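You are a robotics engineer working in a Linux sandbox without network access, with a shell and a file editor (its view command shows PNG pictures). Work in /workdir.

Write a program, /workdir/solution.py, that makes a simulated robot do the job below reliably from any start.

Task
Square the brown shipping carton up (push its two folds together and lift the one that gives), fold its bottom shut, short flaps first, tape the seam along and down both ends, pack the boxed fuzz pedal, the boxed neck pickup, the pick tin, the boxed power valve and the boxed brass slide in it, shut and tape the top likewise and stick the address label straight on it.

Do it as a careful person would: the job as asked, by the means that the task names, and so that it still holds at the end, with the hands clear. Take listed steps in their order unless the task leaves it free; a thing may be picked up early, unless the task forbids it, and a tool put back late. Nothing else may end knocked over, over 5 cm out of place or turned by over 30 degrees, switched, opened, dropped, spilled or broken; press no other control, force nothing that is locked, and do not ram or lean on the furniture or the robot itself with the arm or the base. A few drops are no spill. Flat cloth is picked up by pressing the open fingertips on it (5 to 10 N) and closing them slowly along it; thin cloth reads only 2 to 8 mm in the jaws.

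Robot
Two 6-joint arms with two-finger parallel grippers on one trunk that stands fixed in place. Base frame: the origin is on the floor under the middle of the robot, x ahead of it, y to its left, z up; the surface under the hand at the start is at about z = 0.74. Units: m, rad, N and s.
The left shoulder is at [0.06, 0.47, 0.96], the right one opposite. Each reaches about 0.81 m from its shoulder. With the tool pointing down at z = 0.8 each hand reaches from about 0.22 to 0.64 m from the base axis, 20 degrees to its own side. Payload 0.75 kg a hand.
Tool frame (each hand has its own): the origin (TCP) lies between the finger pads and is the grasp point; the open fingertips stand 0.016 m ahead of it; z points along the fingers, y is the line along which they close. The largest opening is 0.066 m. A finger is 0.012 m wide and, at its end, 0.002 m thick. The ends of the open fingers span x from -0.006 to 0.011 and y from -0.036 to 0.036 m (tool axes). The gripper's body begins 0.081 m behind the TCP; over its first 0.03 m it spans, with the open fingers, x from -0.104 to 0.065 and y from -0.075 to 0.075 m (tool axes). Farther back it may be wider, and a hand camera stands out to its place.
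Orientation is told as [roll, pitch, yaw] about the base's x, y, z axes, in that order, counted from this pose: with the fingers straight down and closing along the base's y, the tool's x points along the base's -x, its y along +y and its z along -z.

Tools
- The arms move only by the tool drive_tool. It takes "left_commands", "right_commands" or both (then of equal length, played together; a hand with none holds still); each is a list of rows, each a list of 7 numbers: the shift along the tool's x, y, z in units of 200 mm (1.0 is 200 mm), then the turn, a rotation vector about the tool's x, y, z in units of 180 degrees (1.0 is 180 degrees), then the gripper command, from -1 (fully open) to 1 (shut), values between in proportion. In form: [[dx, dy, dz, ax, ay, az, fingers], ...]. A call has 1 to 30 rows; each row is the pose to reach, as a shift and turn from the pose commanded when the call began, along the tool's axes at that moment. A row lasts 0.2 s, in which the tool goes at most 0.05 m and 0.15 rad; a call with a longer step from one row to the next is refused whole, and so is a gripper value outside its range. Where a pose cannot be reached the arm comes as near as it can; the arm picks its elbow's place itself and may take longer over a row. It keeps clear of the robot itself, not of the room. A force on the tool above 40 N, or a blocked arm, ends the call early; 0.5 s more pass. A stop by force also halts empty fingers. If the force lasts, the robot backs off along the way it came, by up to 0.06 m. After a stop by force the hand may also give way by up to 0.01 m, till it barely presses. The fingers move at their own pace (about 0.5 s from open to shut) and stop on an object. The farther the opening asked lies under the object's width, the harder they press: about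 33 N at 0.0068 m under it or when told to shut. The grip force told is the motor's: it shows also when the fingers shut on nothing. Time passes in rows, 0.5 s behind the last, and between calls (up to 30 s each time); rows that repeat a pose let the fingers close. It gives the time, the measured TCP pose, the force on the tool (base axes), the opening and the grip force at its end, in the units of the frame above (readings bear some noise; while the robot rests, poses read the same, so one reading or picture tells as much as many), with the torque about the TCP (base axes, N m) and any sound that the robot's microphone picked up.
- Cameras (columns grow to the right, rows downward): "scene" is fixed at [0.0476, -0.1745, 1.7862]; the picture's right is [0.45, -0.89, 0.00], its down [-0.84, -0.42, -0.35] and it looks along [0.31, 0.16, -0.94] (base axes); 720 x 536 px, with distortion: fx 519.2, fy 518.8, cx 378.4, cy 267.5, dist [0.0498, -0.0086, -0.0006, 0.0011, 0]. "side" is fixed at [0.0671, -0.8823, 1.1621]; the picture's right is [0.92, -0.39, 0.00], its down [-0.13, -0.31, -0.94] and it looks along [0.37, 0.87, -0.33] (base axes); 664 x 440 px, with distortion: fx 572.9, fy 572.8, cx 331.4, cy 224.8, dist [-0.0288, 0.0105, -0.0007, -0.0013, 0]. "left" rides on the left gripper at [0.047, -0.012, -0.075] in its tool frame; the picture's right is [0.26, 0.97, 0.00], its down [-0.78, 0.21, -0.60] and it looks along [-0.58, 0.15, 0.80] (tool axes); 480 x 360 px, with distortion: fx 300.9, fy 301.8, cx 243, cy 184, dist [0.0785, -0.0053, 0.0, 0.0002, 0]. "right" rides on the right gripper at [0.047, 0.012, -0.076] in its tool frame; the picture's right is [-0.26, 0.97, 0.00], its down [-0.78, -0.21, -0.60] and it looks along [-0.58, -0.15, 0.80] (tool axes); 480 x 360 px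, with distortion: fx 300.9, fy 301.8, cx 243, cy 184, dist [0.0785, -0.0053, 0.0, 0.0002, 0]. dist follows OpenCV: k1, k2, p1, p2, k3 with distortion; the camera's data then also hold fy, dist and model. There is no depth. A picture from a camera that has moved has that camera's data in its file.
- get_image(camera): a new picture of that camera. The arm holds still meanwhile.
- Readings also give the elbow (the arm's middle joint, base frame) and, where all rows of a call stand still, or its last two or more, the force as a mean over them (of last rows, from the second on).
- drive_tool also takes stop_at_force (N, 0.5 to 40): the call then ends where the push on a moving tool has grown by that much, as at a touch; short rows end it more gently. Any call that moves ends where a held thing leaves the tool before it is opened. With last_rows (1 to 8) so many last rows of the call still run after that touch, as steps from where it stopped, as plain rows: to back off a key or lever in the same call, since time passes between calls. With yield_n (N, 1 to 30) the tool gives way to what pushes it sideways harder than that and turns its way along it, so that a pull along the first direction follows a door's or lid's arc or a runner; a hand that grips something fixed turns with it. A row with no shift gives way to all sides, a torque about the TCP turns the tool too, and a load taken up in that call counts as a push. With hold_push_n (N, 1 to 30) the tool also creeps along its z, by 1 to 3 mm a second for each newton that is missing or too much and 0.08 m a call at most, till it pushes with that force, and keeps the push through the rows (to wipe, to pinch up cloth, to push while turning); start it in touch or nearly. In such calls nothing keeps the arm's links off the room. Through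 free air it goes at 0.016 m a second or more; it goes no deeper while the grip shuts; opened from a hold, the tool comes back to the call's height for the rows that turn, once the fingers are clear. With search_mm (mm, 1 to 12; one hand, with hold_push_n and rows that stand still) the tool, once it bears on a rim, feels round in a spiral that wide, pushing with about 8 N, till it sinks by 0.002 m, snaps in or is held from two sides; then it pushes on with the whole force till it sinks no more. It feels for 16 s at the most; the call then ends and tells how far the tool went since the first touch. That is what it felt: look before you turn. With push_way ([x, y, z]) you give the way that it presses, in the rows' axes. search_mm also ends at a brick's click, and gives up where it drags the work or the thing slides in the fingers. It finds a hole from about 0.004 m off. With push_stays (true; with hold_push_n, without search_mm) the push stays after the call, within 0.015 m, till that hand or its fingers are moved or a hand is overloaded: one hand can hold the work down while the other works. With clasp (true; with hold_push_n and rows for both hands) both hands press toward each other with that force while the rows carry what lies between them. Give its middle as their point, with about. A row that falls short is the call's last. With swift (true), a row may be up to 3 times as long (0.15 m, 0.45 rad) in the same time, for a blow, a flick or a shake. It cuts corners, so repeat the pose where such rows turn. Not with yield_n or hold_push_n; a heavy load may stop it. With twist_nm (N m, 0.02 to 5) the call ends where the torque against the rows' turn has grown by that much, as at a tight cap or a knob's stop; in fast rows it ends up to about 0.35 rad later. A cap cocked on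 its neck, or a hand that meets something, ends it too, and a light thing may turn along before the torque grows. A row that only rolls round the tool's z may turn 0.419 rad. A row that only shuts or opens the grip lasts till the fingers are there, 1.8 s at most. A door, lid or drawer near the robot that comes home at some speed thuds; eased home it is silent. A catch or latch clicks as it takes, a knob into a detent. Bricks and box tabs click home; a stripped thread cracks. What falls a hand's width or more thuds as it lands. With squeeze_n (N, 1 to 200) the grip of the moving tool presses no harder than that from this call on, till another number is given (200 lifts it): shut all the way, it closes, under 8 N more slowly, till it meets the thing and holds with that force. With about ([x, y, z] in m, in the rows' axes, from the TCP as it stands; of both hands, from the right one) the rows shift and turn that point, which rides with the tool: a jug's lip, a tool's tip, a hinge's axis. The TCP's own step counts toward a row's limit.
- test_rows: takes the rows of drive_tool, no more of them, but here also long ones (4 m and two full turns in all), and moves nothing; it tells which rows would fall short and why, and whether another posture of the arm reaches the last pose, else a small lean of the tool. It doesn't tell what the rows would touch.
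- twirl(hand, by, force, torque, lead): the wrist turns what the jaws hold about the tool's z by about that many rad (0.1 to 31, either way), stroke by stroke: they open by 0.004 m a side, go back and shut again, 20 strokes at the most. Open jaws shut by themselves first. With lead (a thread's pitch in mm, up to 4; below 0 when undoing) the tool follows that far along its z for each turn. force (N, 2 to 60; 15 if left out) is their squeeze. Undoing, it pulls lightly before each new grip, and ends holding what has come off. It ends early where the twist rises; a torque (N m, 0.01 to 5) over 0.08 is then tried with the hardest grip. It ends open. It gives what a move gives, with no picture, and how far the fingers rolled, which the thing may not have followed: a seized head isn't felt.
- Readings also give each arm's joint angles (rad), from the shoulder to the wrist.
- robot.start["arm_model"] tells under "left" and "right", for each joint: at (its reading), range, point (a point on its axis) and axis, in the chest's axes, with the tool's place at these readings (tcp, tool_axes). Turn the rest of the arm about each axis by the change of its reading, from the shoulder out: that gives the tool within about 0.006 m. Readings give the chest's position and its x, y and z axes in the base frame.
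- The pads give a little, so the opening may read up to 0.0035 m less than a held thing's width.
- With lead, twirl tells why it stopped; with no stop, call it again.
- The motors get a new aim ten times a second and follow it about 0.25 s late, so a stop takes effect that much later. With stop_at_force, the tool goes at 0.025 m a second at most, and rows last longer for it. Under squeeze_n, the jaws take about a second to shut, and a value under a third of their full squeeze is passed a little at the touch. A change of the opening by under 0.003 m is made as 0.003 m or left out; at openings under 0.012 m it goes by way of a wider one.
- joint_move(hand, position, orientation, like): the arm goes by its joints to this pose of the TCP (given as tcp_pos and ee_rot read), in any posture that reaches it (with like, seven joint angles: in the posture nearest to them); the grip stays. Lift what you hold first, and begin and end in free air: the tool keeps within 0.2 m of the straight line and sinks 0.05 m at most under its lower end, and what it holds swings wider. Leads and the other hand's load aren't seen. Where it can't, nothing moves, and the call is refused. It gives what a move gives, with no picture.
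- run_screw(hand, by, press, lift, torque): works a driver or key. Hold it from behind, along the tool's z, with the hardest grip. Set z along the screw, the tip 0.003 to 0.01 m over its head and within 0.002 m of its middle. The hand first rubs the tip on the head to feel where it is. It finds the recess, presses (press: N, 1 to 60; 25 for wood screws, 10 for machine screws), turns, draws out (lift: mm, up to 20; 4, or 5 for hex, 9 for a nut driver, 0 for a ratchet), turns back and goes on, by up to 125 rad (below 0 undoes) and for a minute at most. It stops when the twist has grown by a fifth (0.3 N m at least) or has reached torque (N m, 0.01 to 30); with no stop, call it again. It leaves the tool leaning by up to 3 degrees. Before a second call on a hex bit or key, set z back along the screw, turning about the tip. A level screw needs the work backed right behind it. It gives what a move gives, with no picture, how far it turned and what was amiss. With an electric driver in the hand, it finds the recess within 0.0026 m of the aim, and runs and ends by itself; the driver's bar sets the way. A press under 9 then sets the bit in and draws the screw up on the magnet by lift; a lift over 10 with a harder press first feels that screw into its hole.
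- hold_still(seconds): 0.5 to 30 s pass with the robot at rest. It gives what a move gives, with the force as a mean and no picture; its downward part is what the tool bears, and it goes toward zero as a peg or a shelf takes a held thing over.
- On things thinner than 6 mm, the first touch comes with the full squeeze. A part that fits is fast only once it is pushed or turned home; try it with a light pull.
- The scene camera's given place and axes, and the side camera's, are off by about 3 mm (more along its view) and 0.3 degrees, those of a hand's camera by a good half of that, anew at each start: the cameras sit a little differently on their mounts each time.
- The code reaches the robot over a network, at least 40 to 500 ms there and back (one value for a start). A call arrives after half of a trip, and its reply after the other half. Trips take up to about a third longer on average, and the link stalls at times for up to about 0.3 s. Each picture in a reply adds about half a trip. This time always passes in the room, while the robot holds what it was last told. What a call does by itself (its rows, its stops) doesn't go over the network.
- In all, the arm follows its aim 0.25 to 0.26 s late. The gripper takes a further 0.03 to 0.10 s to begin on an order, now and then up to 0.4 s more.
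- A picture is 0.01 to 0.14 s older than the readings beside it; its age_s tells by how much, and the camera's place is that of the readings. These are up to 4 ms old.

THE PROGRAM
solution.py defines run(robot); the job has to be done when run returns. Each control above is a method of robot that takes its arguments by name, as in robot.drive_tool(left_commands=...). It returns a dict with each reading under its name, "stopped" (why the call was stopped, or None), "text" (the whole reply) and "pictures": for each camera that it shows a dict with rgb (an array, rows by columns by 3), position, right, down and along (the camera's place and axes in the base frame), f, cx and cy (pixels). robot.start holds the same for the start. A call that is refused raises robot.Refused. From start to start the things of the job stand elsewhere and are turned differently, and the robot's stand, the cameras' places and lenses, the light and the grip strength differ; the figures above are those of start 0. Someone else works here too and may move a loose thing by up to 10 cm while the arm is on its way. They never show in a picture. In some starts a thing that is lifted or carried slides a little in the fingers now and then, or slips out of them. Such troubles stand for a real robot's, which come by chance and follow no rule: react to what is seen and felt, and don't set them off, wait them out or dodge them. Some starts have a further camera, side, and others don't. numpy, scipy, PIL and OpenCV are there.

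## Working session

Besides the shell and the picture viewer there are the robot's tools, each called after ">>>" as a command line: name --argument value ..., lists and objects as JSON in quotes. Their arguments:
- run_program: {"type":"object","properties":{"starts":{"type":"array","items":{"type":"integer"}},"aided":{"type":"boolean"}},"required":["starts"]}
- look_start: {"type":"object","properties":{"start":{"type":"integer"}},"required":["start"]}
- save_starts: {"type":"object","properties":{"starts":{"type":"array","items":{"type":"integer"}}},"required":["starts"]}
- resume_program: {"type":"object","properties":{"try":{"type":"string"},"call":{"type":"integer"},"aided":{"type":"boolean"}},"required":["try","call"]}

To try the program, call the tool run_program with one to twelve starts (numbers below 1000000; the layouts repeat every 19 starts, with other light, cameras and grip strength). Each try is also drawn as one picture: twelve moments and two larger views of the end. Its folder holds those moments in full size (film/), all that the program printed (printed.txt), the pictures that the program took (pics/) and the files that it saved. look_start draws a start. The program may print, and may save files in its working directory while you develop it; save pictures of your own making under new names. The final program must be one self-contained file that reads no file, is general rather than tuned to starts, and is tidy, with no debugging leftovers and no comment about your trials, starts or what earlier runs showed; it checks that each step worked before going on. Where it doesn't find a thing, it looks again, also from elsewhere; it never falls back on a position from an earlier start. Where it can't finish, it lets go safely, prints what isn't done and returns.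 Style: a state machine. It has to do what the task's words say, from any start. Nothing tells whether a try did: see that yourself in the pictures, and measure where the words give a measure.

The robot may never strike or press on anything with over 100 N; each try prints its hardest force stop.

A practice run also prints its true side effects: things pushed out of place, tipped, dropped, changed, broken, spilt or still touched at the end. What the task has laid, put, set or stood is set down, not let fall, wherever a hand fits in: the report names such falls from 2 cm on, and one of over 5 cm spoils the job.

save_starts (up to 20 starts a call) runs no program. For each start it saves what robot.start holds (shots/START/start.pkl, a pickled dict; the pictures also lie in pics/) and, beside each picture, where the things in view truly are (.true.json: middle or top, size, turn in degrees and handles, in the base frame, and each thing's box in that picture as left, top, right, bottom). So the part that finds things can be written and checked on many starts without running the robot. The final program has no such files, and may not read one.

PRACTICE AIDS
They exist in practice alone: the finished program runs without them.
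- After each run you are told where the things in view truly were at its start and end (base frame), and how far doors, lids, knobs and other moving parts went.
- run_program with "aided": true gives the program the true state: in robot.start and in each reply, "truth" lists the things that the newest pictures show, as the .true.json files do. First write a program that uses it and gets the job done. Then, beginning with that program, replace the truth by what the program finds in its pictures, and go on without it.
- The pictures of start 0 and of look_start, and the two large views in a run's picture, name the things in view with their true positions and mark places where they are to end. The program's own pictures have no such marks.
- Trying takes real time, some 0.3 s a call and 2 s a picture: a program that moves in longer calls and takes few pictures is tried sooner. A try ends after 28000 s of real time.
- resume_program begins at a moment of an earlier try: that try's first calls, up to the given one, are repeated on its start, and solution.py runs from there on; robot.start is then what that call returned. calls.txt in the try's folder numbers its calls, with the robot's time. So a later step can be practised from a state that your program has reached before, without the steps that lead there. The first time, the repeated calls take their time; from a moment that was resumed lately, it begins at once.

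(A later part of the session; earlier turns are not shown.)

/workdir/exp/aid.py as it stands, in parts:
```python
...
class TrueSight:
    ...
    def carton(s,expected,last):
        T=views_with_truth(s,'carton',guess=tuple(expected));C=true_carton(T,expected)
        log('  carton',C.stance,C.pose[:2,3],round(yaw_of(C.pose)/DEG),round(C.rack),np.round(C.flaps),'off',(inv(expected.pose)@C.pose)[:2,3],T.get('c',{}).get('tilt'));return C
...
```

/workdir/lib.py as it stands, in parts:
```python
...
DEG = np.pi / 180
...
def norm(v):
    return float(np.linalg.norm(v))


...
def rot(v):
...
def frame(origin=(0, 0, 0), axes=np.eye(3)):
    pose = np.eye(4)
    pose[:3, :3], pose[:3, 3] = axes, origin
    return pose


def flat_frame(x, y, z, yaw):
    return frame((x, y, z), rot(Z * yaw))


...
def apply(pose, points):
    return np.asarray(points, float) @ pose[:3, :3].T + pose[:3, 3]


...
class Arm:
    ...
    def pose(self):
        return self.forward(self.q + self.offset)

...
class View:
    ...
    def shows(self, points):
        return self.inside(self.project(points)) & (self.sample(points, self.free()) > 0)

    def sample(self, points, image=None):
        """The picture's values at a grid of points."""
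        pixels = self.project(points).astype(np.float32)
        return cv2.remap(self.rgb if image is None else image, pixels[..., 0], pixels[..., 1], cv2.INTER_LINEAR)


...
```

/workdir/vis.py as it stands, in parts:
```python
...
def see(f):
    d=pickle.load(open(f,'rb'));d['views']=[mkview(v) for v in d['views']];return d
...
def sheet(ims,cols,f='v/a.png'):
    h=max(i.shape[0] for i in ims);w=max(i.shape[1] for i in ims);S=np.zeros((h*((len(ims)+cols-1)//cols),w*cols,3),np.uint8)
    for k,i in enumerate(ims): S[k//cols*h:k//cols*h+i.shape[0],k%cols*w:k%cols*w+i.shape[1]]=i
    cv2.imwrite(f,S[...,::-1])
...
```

```bash
cd /workdir; cat exp/aid.py; cat dry.py; cat vis.py
```

```text
import pickle,base64,zlib,traceback,os
STATE=None;FROM=None;UNTIL=None;TRUE=True;VERB=0
np.set_printoptions(precision=3,suppress=True,linewidth=200)
LOG=open('log.txt','w');NAMES=dict(pickup='boxed neck pickup',slide='boxed brass slide',pedal='boxed fuzz pedal',valve='boxed power valve',tin='pick tin')
def log(*a): print(*a,file=LOG);LOG.flush()
def say(*a): print(*a);log(*a)
def truth(r):
    t=r.get('truth',[]); t=t['things'] if isinstance(t,dict) else t
    return {o['name'].replace('brown shipping carton','c'):o for o in t}
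def flaps(T): return ' '.join('%s=%.0f'%(k[2:].replace(' flap','').replace(' bottom','B').replace(' top','T').replace(' wall','W'),o['now']) for k,o in sorted(T.items()) if 'now' in o and abs(o['now'])>.6)
class Spy:
    def __init__(s,r): s.r=r;s.n=0;s.T={};s.start=r.start;s.Refused=r.Refused;s.t=r.start['time_s']
    def get_image(s,camera):
        s.n+=1;r=s.r.get_image(camera=camera);s.T.update(truth(r));s.last=truth(r);return r
    def __getattr__(s,k):
        def f(**kw):
            r=getattr(s.r,k)(**kw);s.n+=1;s.t=r.get('time_s',s.t)
            if 'left_tcp_pos' in r:
                fr=[x for x in traceback.extract_stack() if x.name not in('f','play','line','both','swing','settle','fingers','move','roll','bear','press','hover')][-1]
                s.job.body.left.read(r);s.job.body.right.read(r)
                log('%3d %6.1f %s:%d'%(s.n,s.t,fr.name,fr.lineno),*['| %s%s e%s F%s g%.4f'%(a[0],m.tip,((m.tip-apply(m.aim,Z*TIP))*1e3).round().astype(int),m.force.round().astype(int),m.opening) for a,m in s.job.body.arms.items() if a+'_commands' in kw],r.get('heard',''),r['stopped'] or '')
                if VERB=='roller':
                    f=[x for x,_ in traceback.walk_stack(None) if x.f_code.co_name=='roll']
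                    if f and 'right_commands' in kw: L=f[0].f_locals;log('   R',(np.array(L['places'][-1][:2])*1e3).round(),'f%.1f'%norm(L['push']),((L['roller']-ROLLER)[:2]*1e3).round(),'miss',(s.job.right.miss@s.job.carton.pose[:3,:3]*1e3).round()[1:],rollerat(s.job),'g%.1f'%(s.job.right.opening*1e3),r.get('heard',''))
                elif VERB and fr.name in VERB.split() and not any(x.name in('settle','swing') for x in traceback.extract_stack()):
                    s.T={}
                    for c in s.cams: s.get_image(c)
                    c=s.T.get('c',{});log('      #%d'%s.n,flaps(s.T),'|',c.get('centre'),c.get('yaw'),c.get('tilt'))
            return r
        return f
def peek(job,tag='',cams=('scene','side')):
    R=job.body.robot;R.T={}
    for c in cams:
        if c!='side' or 'side' in job.cams: R.get_image(c)
    c=R.T.get('c',{});say('  @',R.n,tag,flaps(R.T),'|',c.get('centre'),c.get('yaw'),c.get('tilt'));return R.T
def views_with_truth(sight,kind,cams=('scene','left','right'),guess=None):
    R=sight.body.robot;R.T={};V=[sight.body.look(c) for c in cams]
    if sight.side and len(cams)==3 and 'c' not in R.T: R.get_image('side')
    sight.known.update(R.T)
    if not os.environ.get('DRY'): pickle.dump(dict(kind=kind,views=[vars(v) for v in V],truth=R.T,guess=guess,q={s:(a.q+a.offset,a.opening) for s,a in sight.body.arms.items()}),open('see_%05d_%s.pkl'%(R.t*10,kind),'wb'))
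    return R.T
def body_of(T):
    if 'c' in T: return T['c']
    o=T['c inside'];y=o['yaw']*DEG;p=np.array(o.get('top') or o['centre']);return dict(centre=list(p+.043*vec(-np.sin(y),np.cos(y),0)),yaw=o['yaw'])
def near_yaw(yaw,guess): return yaw_of(guess)+wrap(yaw-yaw_of(guess),np.pi)
def rack_of(T):
    w=[o['now'] for k,o in T.items() if k in('c left wall','c right wall')];return w[0]*DEG if w else np.pi/2
def true_carton(T,guess):
    c=body_of(T);r=rack_of(T);z=c['centre'][2];tilt=c.get('tilt',0);lying=tilt<45 or tilt>135
    now=lambda n,e,d=0: T.get('c %s %s flap'%(n,e),{}).get('now',d)
    stance=('side' if max(now(n,'bottom') for n in('front','back','left','right'))>60 or (guess.stance in('side','bottom') and guess.flaps[0]>60) or guess.stance=='side' else 'tube') if lying else 'bottom' if z>.83 else 'top'
    if 'c left wall' not in T and 'c right wall' not in T: r=np.pi-T['c back wall']['now']*DEG if 'c back wall' in T else guess.rack*DEG
    F=flat_frame(*c['centre'][:2],LEVELS[stance],near_yaw((c['yaw']+90)*DEG,guess.pose))
    if lying: return Carton(stance,F@frame((0,-.072*np.cos(r),0)),r/DEG)
    up=stance=='top';F=F@frame(.072*vec(np.sin(r)*(-1 if up else 1),-np.cos(r),0))
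    return Carton(stance,F,180-r/DEG if up else r/DEG,tuple(now(n,stance,d) for n,d in zip((('back','front') if up else('front','back'))+('left',),guess.flaps)))
class TrueSight:
    known={}
    def __init__(s,body): s.body=body;s.side='side' in body.robot.start['pictures']
    def tray(s,views):
        T=s.known=s.body.robot.T;o=T.get('order tray');p=o['centre'][:2] if o else np.array(T['boxed fuzz pedal']['centre'][:2])-(.085,.035)
        if not os.environ.get('DRY'): pickle.dump(dict(kind='survey',views=[vars(v) for v in views],truth=T),open('see_survey.pkl','wb'))
        return flat_frame(*p,TABLE,0)
    def carton(s,expected,last):
        T=views_with_truth(s,'carton',guess=tuple(expected));C=true_carton(T,expected)
        log('  carton',C.stance,C.pose[:2,3],round(yaw_of(C.pose)/DEG),round(C.rack),np.round(C.flaps),'off',(inv(expected.pose)@C.pose)[:2,3],T.get('c',{}).get('tilt'));return C
    def gun(s,guess):
        o=views_with_truth(s,'gun',('scene','right')).get('red tape gun') or s.known['red tape gun'];log('  gun',o['centre'],o['yaw'],o['tilt']);return flat_frame(*o['centre'][:2],.769,o['yaw']*DEG)
    def good(s,name,guess,near=False):
        o=(views_with_truth(s,'good_'+name,('left',),guess).get(NAMES[name]) if near else None) or s.known[NAMES[name]];F=flat_frame(*o['centre'][:2],o['foot_top_z'][1],o['yaw']*DEG)
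        if near:
            F=flat_frame(*F[:3,3],near_yaw(yaw_of(F),guess))
            if gap(F,guess)[0]>.003: say('  MOVED',name,F[:3,3]-guess[:3,3])
        return F
    def roller(s,stand,guess):
        T=views_with_truth(s,'roller',('left','scene'),(stand,guess));o=T['red tape gun'];C=inv(stand);c=apply(C,o['centre']);h=apply(C,o['handles'][0])
        x=c[0]+(c-h)[0]*1.5-apply(C@guess,ROLLER)[0];log('  heldgun lateral %.1f'%(x*1e3));return x
    def label(s,guess):
        o=views_with_truth(s,'label',('scene','right')).get('address label') or s.known['address label'];return flat_frame(*o['centre'],(o['yaw']+90)*DEG)
    def held_label(s,guess):
        o=views_with_truth(s,'held',('scene','left'),guess).get('address label') or s.known['address label'];F=flat_frame(*o['centre'],(o['yaw']+90)*DEG);log('  held',o,(inv(guess)@F)[:3,3],yaw_of(inv(guess)@F)/DEG);return F
def gunat(job,tag,say=say):
    R=job.body.robot;R.T={};R.get_image('right')
    if 'red tape gun' not in R.T: R.get_image('scene')
    o=R.T.get('red tape gun')
    if not o: return say(tag,'unseen')
    G=job.right.pose@inv(GUN_GRIP);c=apply(inv(G),o['centre']);h=apply(inv(G),o['handles'][0]);d=unit(h-c)
    say('%s tilt %d exp %.0f | centre'%(tag,o['tilt'],np.arccos(G[2,2])/DEG),(c*1e3).round(),'handle',(h*1e3).round(),'droop %.1f twist %.1f gap %.4f'%(np.arcsin(d[2])/DEG,np.arctan2(-d[1],-d[0])/DEG,job.right.opening))
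def lab(job,tag,cams=('side','left')):
    R=job.body.robot;R.T={}
    for c in cams: R.get_image(c)
    o=R.T.get('address label',{});say('  @',R.n,tag,{k:v for k,v in o.items() if k in('centre','yaw','tilt','foot_top_z')},job.right.tip.round(3),job.right.opening)
def dump(job,state):
    b=job.body;R=b.robot;b.robot=None;rep=b.reply;b.reply=None
    d=dict(job={k:(tuple(v) if isinstance(v,Carton) else v) for k,v in vars(job).items() if k not in('body','left','right','sight','load')},body={k:v for k,v in vars(b).items() if k not in('left','right','arms')},arms={s:vars(a) for s,a in b.arms.items()},sight={k:v for k,v in vars(job.sight).items() if k not in('body','views')},state=state,t=R.t)
    if not os.environ.get('DRY'): pickle.dump(d,open('st_%05d_%s.pkl'%(round(R.t*10),state),'wb'))
    b.robot=R;b.reply=rep
def load(R):
    d=pickle.loads(zlib.decompress(base64.b64decode(STATE)));job=Job.__new__(Job);b=job.body=Body.__new__(Body);vars(b).update(d['body']);b.robot=R;b.arms={}
    for s in SIDES:
        a=Arm.__new__(Arm);vars(a).update(d['arms'][s]);b.arms[s]=a;setattr(b,s,a);setattr(job,s,a)
    vars(job).update({k:Carton(*v) if k in('carton','expected') and v else v for k,v in d['job'].items()});job.sight=Sight.__new__(Sight);vars(job.sight).update(d['sight']);job.sight.body=b;b.take(R.start);return job,d['state']
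def run(robot):
    global Sight
    if TRUE: Sight=TrueSight
    R=Spy(robot)
    if STATE: job,name=load(R)
    else: job,name=Job(R),'survey';job.cams=list(robot.start['pictures'])
    troubles=0;vars(job).setdefault("load",{});state=getattr(job,FROM or name);first=True;count=collections.Counter();R.job=job;R.cams=[c for c in('scene','side') if c in job.cams]
    while state:
        if state.__name__!='inspect': dump(job,state.__name__)
        count[state.__name__]+=1
        if count[state.__name__]>dict(inspect=70,pack=8).get(state.__name__,5): say('TOO OFTEN',state.__name__);break
        if UNTIL and not first and state.__name__ in UNTIL.split(): break
        log('==',state.__name__,R.t);first=False
        if os.environ.get('DRY'): robot.state=state.__name__;robot.job=job
        try: state=state()
        except Trouble as e:
            say('TROUBLE',e,[(x.name,x.lineno) for x in traceback.extract_tb(e.__traceback__)][1:3]);peek(job)
            if os.environ.get('DRY'): raise
            troubles+=1;state=job.recover
            if troubles>3: break
    if hasattr(job,'agreed') and not STATE: log('agreed',job.agreed,*[a.offset/DEG for a in job.body.arms.values()])
def rollerat(job):
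    R=job.body.robot;R.T={};R.get_image('right')
    if 'red tape gun' not in R.T: R.get_image('scene')
    o=R.T.get('red tape gun');C=inv(job.carton.pose)
    if not o: return 'unseen'
    c=apply(C,o['centre']);h=apply(C,o['handles'][0]);d=unit((c-h)*(0,1,1));a=np.arctan2(.018,.093)
    x=rot(X*a)@d;y=np.cross(-X,x);r=c+x*ROLLER[0]+y*ROLLER[1]+X*(c-h)[0]*1.5
    return 'roller %s p%.0f'%((r*1e3).round(),np.arctan2(-x[2],-x[1])/DEG)
# dry.py [starts...] : run solution.py (aid build) against an ideal kinematic robot and report clearances
import pickle,sys,io,contextlib,traceback,os,collections
import numpy as np
from scipy.spatial.transform import Rotation
os.environ['DRY']='1';src=open('solution.py').read().replace('trail = rubbing *','trail = 0 *');LAY=pickle.load(open('layouts.pkl','rb'));os.chdir('v')
LIM=float(os.environ.get('LIM',.006))
def boxpts(x,y,z,n=(3,3,2)): return np.array(np.meshgrid(*[np.linspace(*r,k) for r,k in zip((x,y,z),n)])).reshape(3,-1).T
def hand(g):
    P={}
    P['finger']=np.array([(sx*w,s*(g/2+t*k),-b) for b,w,t in((-.016,.006,.002),(-.003,.0095,.006),(.01,.013,.01),(.035,.021,.02),(.05,.025,.023),(.078,.025,.023)) for s in(1,-1) for sx in(1,0,-1) for k in(0,1)])
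    P['rail']=boxpts((-.017,.017),(-.075,.075),(-.1,-.078),(2,11,2))
    P['d405']=boxpts((-.115,-.05),(-.03,.03),(-.135,-.095),(4,3,2));P['cam']=boxpts((.045,.065),(-.025,.025),(-.095,-.072),(2,3,2))
    P['wrist']=boxpts((-.035,.035),(-.035,.035),(-.23,-.1),(2,2,5));return P
def sdbox(p,c,h):
    d=np.abs(p-c)-h;return np.linalg.norm(np.maximum(d,0),axis=1)+np.minimum(d.max(1),0)
def sdcyl(p,c,r,h):
    d=np.c_[np.linalg.norm(p[:,:2]-c[:2],axis=1)-r,np.abs(p[:,2]-c[2])-h];return np.linalg.norm(np.maximum(d,0),axis=1)+np.minimum(d.max(1),0)
A=np.array;SEEN=set()
def one(start):
    ns={};exec(compile(src,'solution.py','exec'),ns);F=ns['flat_frame'];ap=ns['apply'];inv=ns['inv'];DEG=ns['DEG']
    st=pickle.load(open('../shots/%s/start.pkl'%start,'rb'));L=LAY[int(start)]
    T=A(L['order tray']['centre'][:2]) if 'order tray' in L else A(L['address label']['centre'][:2])+(.068,.722)
    g=L.get('red tape gun');G=F(*g['centre'][:2],.769,g['yaw']*DEG) if g else F(T[0]+.01,T[1]-.57,.769,4*DEG)
    goods={n:F(T[0]+x,T[1]+y,.744+ns['GOODS'][n][2],w*DEG) for n,x,y,w in(('pedal',.085,.035,-88),('pickup',.002,.04,-93),('tin',-.08,.05,-85),('valve',.065,-.063,1),('slide',-.065,-.052,-4))}
    card=F(T[0]+.2775,T[1]-.295,.74,-14.4*DEG)@ns['frame'](axes=ns['rot'](A([0,27.5*DEG,0])))
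    gunpts=np.r_[[(.038+.054*np.cos(a),.011+.054*np.sin(a),z) for a in np.arange(0,6.28,.4) for z in(-.028,.028)],[(.1415+.011*np.cos(a),-.049+.011*np.sin(a),z) for a in np.arange(0,6.28,.8) for z in(-.026,.026)],boxpts((-.153,-.025),(-.029,-.007),(-.012,.012),(5,2,2))]
    def gunsd(p):
        p=ap(inv(G),p);return np.minimum.reduce([sdcyl(p,A([.038,.011,0]),.054,.029),sdcyl(p,A([.1415,-.049,0]),.012,.028),sdbox(p,A([-.089,-.018,0]),A([.064,.011,.012])),sdbox(p,A([.06,-.025,0]),A([.075,.02,.029]))])
    obst={'table':lambda p:sdbox(p,A([T[0]+.31,0,.64]),A([.5,2,.1])),'platform':lambda p:sdbox(p,A([-.12,0,.745]),A([.3,.8,.1])),'tray':lambda p:sdbox(p,A([*T,.746]),A([.135,.11,.006])),
          'feeder':lambda p:sdbox(p,A([T[0]-.03,T[1]-.722,.777]),A([.059,.06,.0375])),'card':lambda p:sdbox(ap(inv(card),p),A([.01,0,.15]),A([.01,.212,.15]))}
    worst={}
    class Dry:
        long_flaps=(0,0)
        def __init__(s,b): pass
        def tray(s,*a): return F(*T,.74,0)
        def carton(s,e,last):
            c=L.get('brown shipping carton')
            if last is None and c: return ns['Carton']('tube',F(*c['centre'][:2],.74,(c['yaw']+90)*DEG)@ns['frame']((0,-.07,0)),2)
            if os.environ.get('RACK') and e.stance=='bottom' and last.stance=='tube': return e._replace(rack=78,pose=e.pose@F(.01,0,0,.2))
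            if os.environ.get('RACK') and e.stance=='tube' and e.rack>70 and last.rack<10: return e._replace(rack=50,pose=e.pose@F(.0,0.03,0,.1))
            if os.environ.get('RACK') and e.flaps[0]==46 and last.flaps[0]<=0: return e._replace(flaps=(24,0,87,78))
            return e
        def gun(s,*a): return G
        def good(s,n,*a): return goods[n]
        def held_label(s,g): return g
        def roller(s,*a): return 0
        def label(s,*a): return F(T[0]-.068,T[1]-.722,.815,0)
    ns['TrueSight']=Dry;ns['calibrate']=lambda b,v:{'left':999,'right':999,'scene':999};ns['TRUE']=1;ns['STIFFNESS']*=1000
    class Fake:
        Refused=ValueError
        def __init__(s):
            s.arms={k:ns['Arm'](st,k) for k in ns['SIDES']};s.t=0;s.g={k:.066 for k in s.arms};s.calls=0;s.state=''
            if ns.get('STATE'):
                import zlib,base64;d=pickle.loads(zlib.decompress(base64.b64decode(ns['STATE'])))['arms']
                for k,a in s.arms.items(): a.q=d[k]['q'];s.g[k]=d[k]['opening'];a.offset=d[k]['offset']
            s.start={**st,**s.reply()}
        def reply(s):
            r={'stopped':None,'time_s':round(s.t,1),'text':'','heard':'rip snap'}
            for k,a in s.arms.items():
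                P=a.forward(a.q);r[k+'_tcp_pos']=P[:3,3];r[k+'_ee_rot']=Rotation.from_matrix(P[:3,:3]@np.diag([-1.,1,-1])).as_euler('xyz')
                r[k+'_joint angles']=np.insert(a.q,2,0);r[k+'_ft_force']=np.zeros(3);r[k+'_finger_gap']=s.g[k];r[k+'_grasp_force']=0;r[k+'_ft_torque']=np.zeros(3)
            return r
        def note(s,key,d):
            fr=[x for x in traceback.extract_stack() if x.filename=='solution.py' and x.name not in('f','play','line','both','swing','settle','fingers','move','roll','lay','bear','press','hover')][-1]
            key=(s.state+('T' if s.job.carton and s.job.carton.stance=='top' else ''),)+key
            if d<worst.get(key,(9,))[0]: worst[key]=(d,fr.lineno)
        def check(s):
            job=s.job;H={k:{n:ap(a.forward(a.q+a.offset),p) for n,p in hand(s.g[k]).items()} for k,a in s.arms.items()};O=dict(obst)
            held=job.right.weight>3
            if held: H['right']['gun']=ap(s.arms['right'].forward(s.arms['right'].q+s.arms['right'].offset)@inv(ns['GUN_GRIP']),gunpts)
            else: O['gun']=gunsd
            for n in job.to_pack: O[n]=lambda p,n=n:sdbox(ap(inv(goods[n]),p),A([0,0,-ns['GOODS'][n][2]/2]),A(ns['GOODS'][n])/2)
            if job.carton is not None and job.carton.pose[2,3]>.8 and s.state in('fold','tape','label'):
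                C=job.carton.pose;O['carton']=lambda p:sdbox(ap(inv(C),p),A([0,0,-.1]),A([.074,.104,.1]))
            for k in H:
                for n,p in H[k].items():
                    for o,sd in O.items():
                        if n=='finger' and(o in('table','carton') or o=='gun' and s.state=='tape' or s.state=='pack' and o in('tray',*job.to_pack[:1])): continue
                        d=sd(p).min()
                        if d<LIM-.009*(n=='gun' and o=='table')-.004*(o=='carton')-.005*(o=='carton' and n=='gun')-.004*(o=='tray' and n=='finger'): s.note((k[0],n,o),d)
            a,b=(np.vstack(list(H[k].values())) for k in H)
            if np.linalg.norm(a.mean(0)-b.mean(0))<.4:
                d=np.linalg.norm(a[:,None]-b[None],axis=2).min()
                if d<LIM+.012: s.note(('hands',),d-.012)
        def drive_tool(s,left_commands=None,right_commands=None,**o):
            s.calls+=1;P={k:a.forward(a.q) for k,a in s.arms.items()};rows={k:r for k,r in(('left',left_commands),('right',right_commands)) if r};n=len(list(rows.values())[0])
            for i in range(n):
                for k in rows:
                    a=s.arms[k];r=rows[k][i];q,e=a.solve(P[k]@ns['frame'](A(r[:3])*.2,ns['rot'](A(r[3:6])*np.pi)),a.q);j=abs(q-a.q).max();a.q=q;s.g[k]=(1-r[6])*.033
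                    if s.state=='pack' and k=='left' and r[6]==1: s.g[k]=ns['GOODS'][s.job.to_pack[0]][1]
                    if k=='right' and s.state=='tape' and r[6]==1: s.g[k]=.022
                    if abs(q[4])<.3 and not any(x.name=='swing' for x in traceback.extract_stack()): s.note((k[0],'q4'),abs(q[4])/DEG/1e3)
                    sl=a.slack(q+a.offset)
                    if sl<.02 and s.state!='survey': s.note((k[0],'slack',str((q/DEG).round().astype(int)[2:]) if 0 else ''),sl)
                s.check()
            s.t+=n*.2+.7;return s.reply()
        def get_image(s,camera): s.sz=0;return {'pictures':{camera:st['pictures'].get(camera,st['pictures']['scene'])},'truth':[]}
        def test_rows(s,**k): return {'text':''}
        def hold_still(s,seconds): return s.reply()
    f=Fake()
    try:
        with contextlib.redirect_stdout(io.StringIO()): ns['run'](f)
        print('start',start,T,'dry ok: %.0f s, %d calls'%(f.t,f.calls))
    except Exception:
        print('start',start,T,f.state,''.join([l for l in traceback.format_exc().splitlines(True) if '^^' not in l and '~~' not in l][-7:]),{k:(a.q*57.3).round() for k,a in f.arms.items()})
    by=collections.defaultdict(list)
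    for k,(d,l) in worst.items(): by[k[0]].append('%s %.0f@%d'%('-'.join(k[1:]),d*1e3,l));SEEN.add(l)
    for k,v in by.items(): print('   ',k,'; '.join(v))
for s in sys.argv[1:] or['11']: one(s)
if os.environ.get('SRC','1')=='1':
    for l in sorted(SEEN): print(l,src.split('\n')[l-1].strip()[:90])
# helpers for offline vision work
import pickle,glob,sys,os,json,time
from lib import *
import lib
np.set_printoptions(precision=3,suppress=True,linewidth=200)
def mkview(d):
    v=View.__new__(View);vars(v).update(d);return v
def see(f):
    d=pickle.load(open(f,'rb'));d['views']=[mkview(v) for v in d['views']];return d
def patch(v,c,r=.17,size=330,img=None):
    p=v.project(np.array(c));s=v.focal[0]*r/norm(v.pose[:3,3]-c);k=size/2/s
    M=np.array([[k,0,size/2-k*p[0]],[0,k,size/2-k*p[1]]]);return cv2.warpAffine(v.rgb if img is None else img,M,(size,size),flags=cv2.INTER_CUBIC),M
def sheet(ims,cols,f='v/a.png'):
    h=max(i.shape[0] for i in ims);w=max(i.shape[1] for i in ims);S=np.zeros((h*((len(ims)+cols-1)//cols),w*cols,3),np.uint8)
    for k,i in enumerate(ims): S[k//cols*h:k//cols*h+i.shape[0],k%cols*w:k%cols*w+i.shape[1]]=i
    cv2.imwrite(f,S[...,::-1])
if os.path.exists('v/a.png'): os.remove('v/a.png')
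_a=open('exp/aid.py').read();exec(_a[_a.index('def body_of'):_a.index('class TrueSight')])
def truec(d): return true_carton(d['truth'],guessc(d))
def guessc(d): g=Carton(*d['guess']);return g._replace(flaps=tuple(g.flaps[:3]))
def overlay(v,solids,c,r=.2,size=400,spacing=.006,shift=0,col=(0,255,255),img=None):
    im,M=patch(v,np.array(c),r,size,img);P,W=edges_of(solids,spacing);s=unhidden(P,solids,v.pose[:3,3]);p=(v.project(P[s])+shift)@M[:,:2].T+M[:,2]
    for q in p: 
        if abs(q).max()<2000: cv2.circle(im,(int(q[0]*8),int(q[1]*8)),5,col,-1,cv2.LINE_AA,3)
    return im
NAMES=dict(pickup='boxed neck pickup',slide='boxed brass slide',pedal='boxed fuzz pedal',valve='boxed power valve',tin='pick tin')
def trueg(T,n):
    o=T.get(NAMES[n]);return o and flat_frame(*o['centre'][:2],o['foot_top_z'][1],o['yaw']*DEG)
```

```bash
cd /workdir; cat ev2.py; cat tc.py; cat ev.py; ls runs | tail -30
```

```text
from vis import *
from multiprocessing import Pool
cv2.setNumThreads(1)
def err(T,F,per=2*np.pi): m=inv(T)@F;return np.r_[(F[:3,3]-T[:3,3])*1e3,wrap(yaw_of(m),per)/DEG]
def tag(f): return f[5:-4].replace('_start',':').replace('see_','')
def gun(f):
    d=see(f);o=d['truth'].get('red tape gun')
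    if not o or o['tilt']>5 or d['q']['right'][0][0]>9: return
    T=flat_frame(*o['centre'][:2],.769,o['yaw']*DEG);eyes=[Eye(v) for v in d['views']]
    a=locate(eyes,gun_shape,flat_frame(*T[:2,3]+(.05,-.06),.769,0),.008,.12,24)
    near=norm(eyes[1].origin-T[:3,3])<.34
    if not near: return
    b=locate(eyes[1:],gun_shape,a.thing,.008,.012,0,(.02,.02,.004))
    return tag(f),err(T,a.thing),a.quality,err(T,b.thing),b.quality
def good(f):
    d=see(f);n=f[:-4].split('_')[-1];T=trueg(d['truth'],n)
    if T is None: return
    eyes=[Eye(v) for v in d['views']];b=locate(eyes,good_shape(GOODS[n]),T@flat_frame(.008,-.007,.002,.08),.005,.025,12,(.02,.02,.006))
    return tag(f),err(T,b.thing,np.pi),b.quality
def label(f):
    d=see(f);o=d['truth'].get('address label')
    if not o or o['tilt']>3: return
    T=flat_frame(*o['centre'],(o['yaw']+90)*DEG);eyes=[Eye(v) for v in d['views']]
    if norm(eyes[1].origin-T[:3,3])>.25: return
    b=locate(eyes[1:],label_shape,T@flat_frame(.008,-.007,.002,.05),.004,.025,8,(.02,.02,.006));return tag(f),err(T,b.thing),b.quality
def tray(f):
    d=see(f);o=d['truth'].get('order tray')
    if not o: return
    T=flat_frame(*o['centre'][:2],TABLE,0);g=flat_frame(.41,.32,TABLE,0)
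    V=sorted(d['views'][1:],key=lambda v:-v.shows(apply(g,level_grid(np.linspace(-.2,.2,9),np.linspace(-.2,.2,9),0))).mean())[:3]
    b=locate([Eye(v) for v in d['views'][:1]+V],tray_shape,g,.012,.16,8);return tag(f),err(T,b.thing),b.quality
def roller(f):
    d=see(f);stand,g=d['guess'];o=d['truth']['red tape gun'];eyes=[Eye(d['views'][0])];C=inv(stand);c=apply(C,o['centre']);h=apply(C,o['handles'][0])
    x=c[0]+(c-h)[0]*1.5-apply(C@g,ROLLER)[0]
    shape=lambda p:carton_shape(Carton('top',p,90,(90,90,90)))
    a=locate(eyes,shape,stand,.006,.014,0,(.008,.004,.002),(1e-4,1e-4,.03));b=locate(eyes,nose_shape,g,.004,.026,0,(.005,.005,.012),(.03,.03,.03))
    far=apply(C,apply(a.thing,(0,-.09,0)))[0];r=apply(C,apply(b.thing,ROLLER))-apply(C@g,ROLLER)
    if os.environ.get('PIC'): cv2.imwrite('v/r_%s.png'%tag(f).replace('/','_'),overlay(d['views'][0],nose_shape(b.thing)+shape(a.thing),apply(g,ROLLER),.07,260,.005)[...,::-1])
    return tag(f)[:-7],np.array([x,r[0]-far,far,r[1],r[2]])*1e3,a.quality,b.quality
def held(f):
    d=see(f);o=d['truth'].get('address label');eyes=[Eye(v) for v in d['views']];g=d['guess']@frame(axes=rot(-X*12*DEG));T=flat_frame(*o['centre'],(o['yaw']+90)*DEG)
    b=locate(eyes,label_shape,g,.005,.03,20,(.01,.01,.008),(.15,.15,.15));return tag(f),err(T,b.thing),b.quality,rotvec((inv(d['guess'])@b.thing)[:3,:3])/DEG,o['tilt']
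k=sys.argv[1];fs=sorted(f for p in sys.argv[2].split(',') for f in glob.glob('runs/%s*/see*%s*.pkl'%(p,'survey' if k=='tray' else k)))
with Pool(2) as p: R=[r for r in p.map(globals()[k],fs,1) if r]
for r in R: print(r[0],*[x.round().astype(int) if np.ndim(x) else round(x,2) for x in r[1:]])
from vis import *
from multiprocessing import Pool
cv2.setNumThreads(1)
def one(f):
    d=see(f)
    try: c=truec(d)
    except Exception: return
    g=guessc(d)
    if min(g.flaps)<85 or c.stance not in('top','bottom') or abs(yaw_of(c.pose))<.7: return
    eyes=[Eye(v) for v in d['views']];b=fit_carton(eyes,c);S=carton_shape(b.thing)
    line=np.array([(0,-LONG-.003,z) for z in(-.045,-.03,-.012)]+[(0,y,.003) for y in np.linspace(-.09,.09,10)]+[(0,LONG+.003,z) for z in(-.012,-.03,-.045)])
    P=apply(b.thing.pose,line[:,None]+np.array([-.055,-.008,.008,.055])[:,None]*X);out=[]
    for e,sh in zip(eyes,b.shifts):
        v=e.view;t=v.sample(P,v.tints());ok=v.shows(P).all(1)&unhidden(P[:,1],S,e.origin)
        y=t[...,0]-t[...,1];o=y[:,1:3].mean(1)-y[:,::3].mean(1)
        out.append(''.join('.' if not k else str(int(np.clip(x*10,0,9))) for k,x in zip(ok,o)))
    return f[5:-11].replace('_start',':').replace('see_',''),c.stance[0],*out
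fs=sorted(f for p in sys.argv[1].split(',') for f in glob.glob('runs/%s*/see*carton.pkl'%p))
with Pool(2) as p:
    for r in p.map(one,fs,4):
        if r: print(*r)
# ev.py pattern [step] [K=V..]: carton vision vs truth
from vis import *
from multiprocessing import Pool
cv2.setNumThreads(1)
for a in sys.argv[1:]:
    if '=' in a: k,v=a.split('=');lib.PAR[k]=float(v)
A=[a for a in sys.argv[1:] if '=' not in a]
MODE=os.environ.get('MODE','find')
def one(f):
    d=see(f)
    try: c=truec(d)
    except Exception: return None
    t=time.time();eyes=[Eye(v) for v in d['views']];g=guessc(d)
    s0,q0,b0,sh=fit_carton(eyes,c)
    if MODE=='fit': b,q=b0,q0
    else: _,q,b,_=find_carton(eyes,[g])
    m=inv(c.pose)@b.pose
    return f[5:-11].replace('_start',':').replace('see_',''),c,b,q,q0,np.r_[m[:2,3]*1e3,yaw_of(m)/DEG,b.rack-c.rack,np.subtract(b.flaps,c.flaps)],time.time()-t,sh
fs=sorted(f for p in A[0].split(',') for f in glob.glob('runs/%s*/see*carton.pkl'%p))[::int(A[1]) if len(A)>1 else 1]
with Pool(2) as p: R=[r for r in p.map(one,fs,1) if r]
pickle.dump([(r[0],tuple(r[1]),tuple(r[2]),*r[3:]) for r in R],open('v/ev.pkl','wb'))
bad=lambda r:r[1].stance!=r[2].stance or (np.abs(r[5])>[10,10,3.5,4,10,10,40]).any()
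for r in [r for r in R if bad(r)][:int(os.environ.get('N',25))]: print(r[0],r[1].stance,r[2].stance,round(r[1].rack),np.round(r[1].flaps).astype(int),'err',r[5].round().astype(int),'q %.2f/%.2f'%r[3:5])
for st in ('flat','tube','bottom','side','top'):
    G=[r for r in R if (('flat' if r[1].rack<8 else r[1].stance)==st)];g=[r for r in G if not bad(r)]
    if g: E=np.array([r[5] for r in g]);print(st,len(g),'/',len(G),'mean',E.mean(0).round(1),'sd',E.std(0).round(1),'q',np.percentile([r[3] for r in g],[0,10,50]).round(2))
print('time',np.mean([r[6] for r in R]).round(1),'shift rms',np.sqrt(np.mean([r[7]**2 for r in R],(0,2))).round(1))
077_start0
078_start1
078_start13
078_start16
078_start17
078_start2
078_start4
078_start5
078_start9
079_start13
080_start13
081_start13
082_start13
083_start13
084_start13
085_start17
086_start2
087_start2
088_start1
089_start1
090_start19
090_start22
090_start26
090_start29
090_start31
090_start33
090_start34
090_start37
091_start29
092_start29
```

View /workdir/start0/pics/000_scene.png

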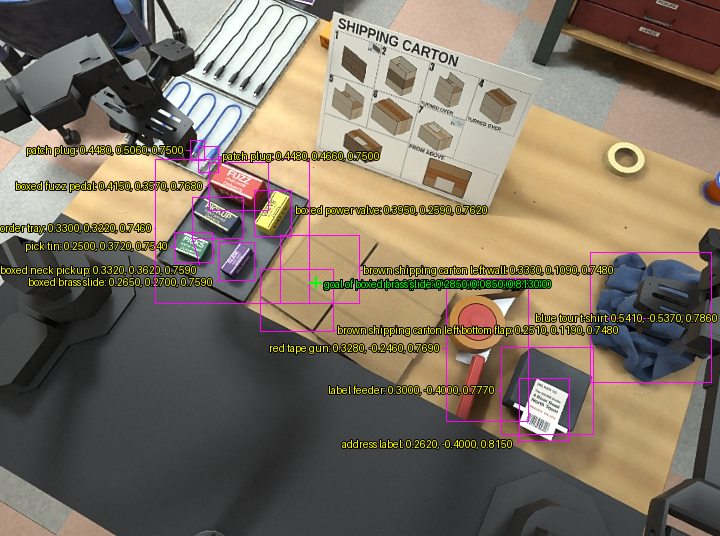

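```bash
cd /workdir; cat > v/card.py <<'E'
from vis import *
best=None
ims=[]
for f in sorted(glob.glob('runs/090*/see_*carton.pkl'))[:1]+sorted(glob.glob('runs/090*/see_survey.pkl')):
    d=see(f);o=d['truth'].get('order tray')
    if not o: continue
    T=np.array(o['centre'][:2])
    card=flat_frame(T[0]+.2775,T[1]-.295,.74,-14.4*DEG)@frame(axes=rot(Y*27.5*DEG))
    g=np.stack(np.meshgrid(np.linspace(.3,0,420),np.linspace(.212,-.212,600),indexing='ij'),-1)
    P=apply(card,np.stack([0*g[...,0],g[...,1],g[...,0]],-1))
    for v in d['views']:
        s=v.shows(P[::10,::10])[20:].mean()*v.focal[0]/norm(v.pose[:3,3]-P[330,300])
        ims.append((s,v.sample(P)))
ims.sort(key=lambda x:-x[0]);print([round(x[0]) for x in ims[:6]]);sheet([x[1] for x in ims[:2]],2)
E
PYTHONPATH=. python3 v/card.py
```

```text
Traceback (most recent call last):
  File "/workdir/v/card.py", line 1, in <module>
    from vis import *
  File "/workdir/vis.py", line 3, in <module>
    from lib import *
  File "/workdir/lib.py", line 6, in <module>
    import cv2
ModuleNotFoundError: No module named 'cv2'
```

View /workdir/v/a.png

```text
The path /workdir/v/a.png does not exist. Please provide a valid path.
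```

```bash
cd /workdir; echo $PYTHONPATH; PYTHONPATH=.:$PYTHONPATH python3 v/card.py
```

```text
[744, 717, 695, 674, 671, 664]
```

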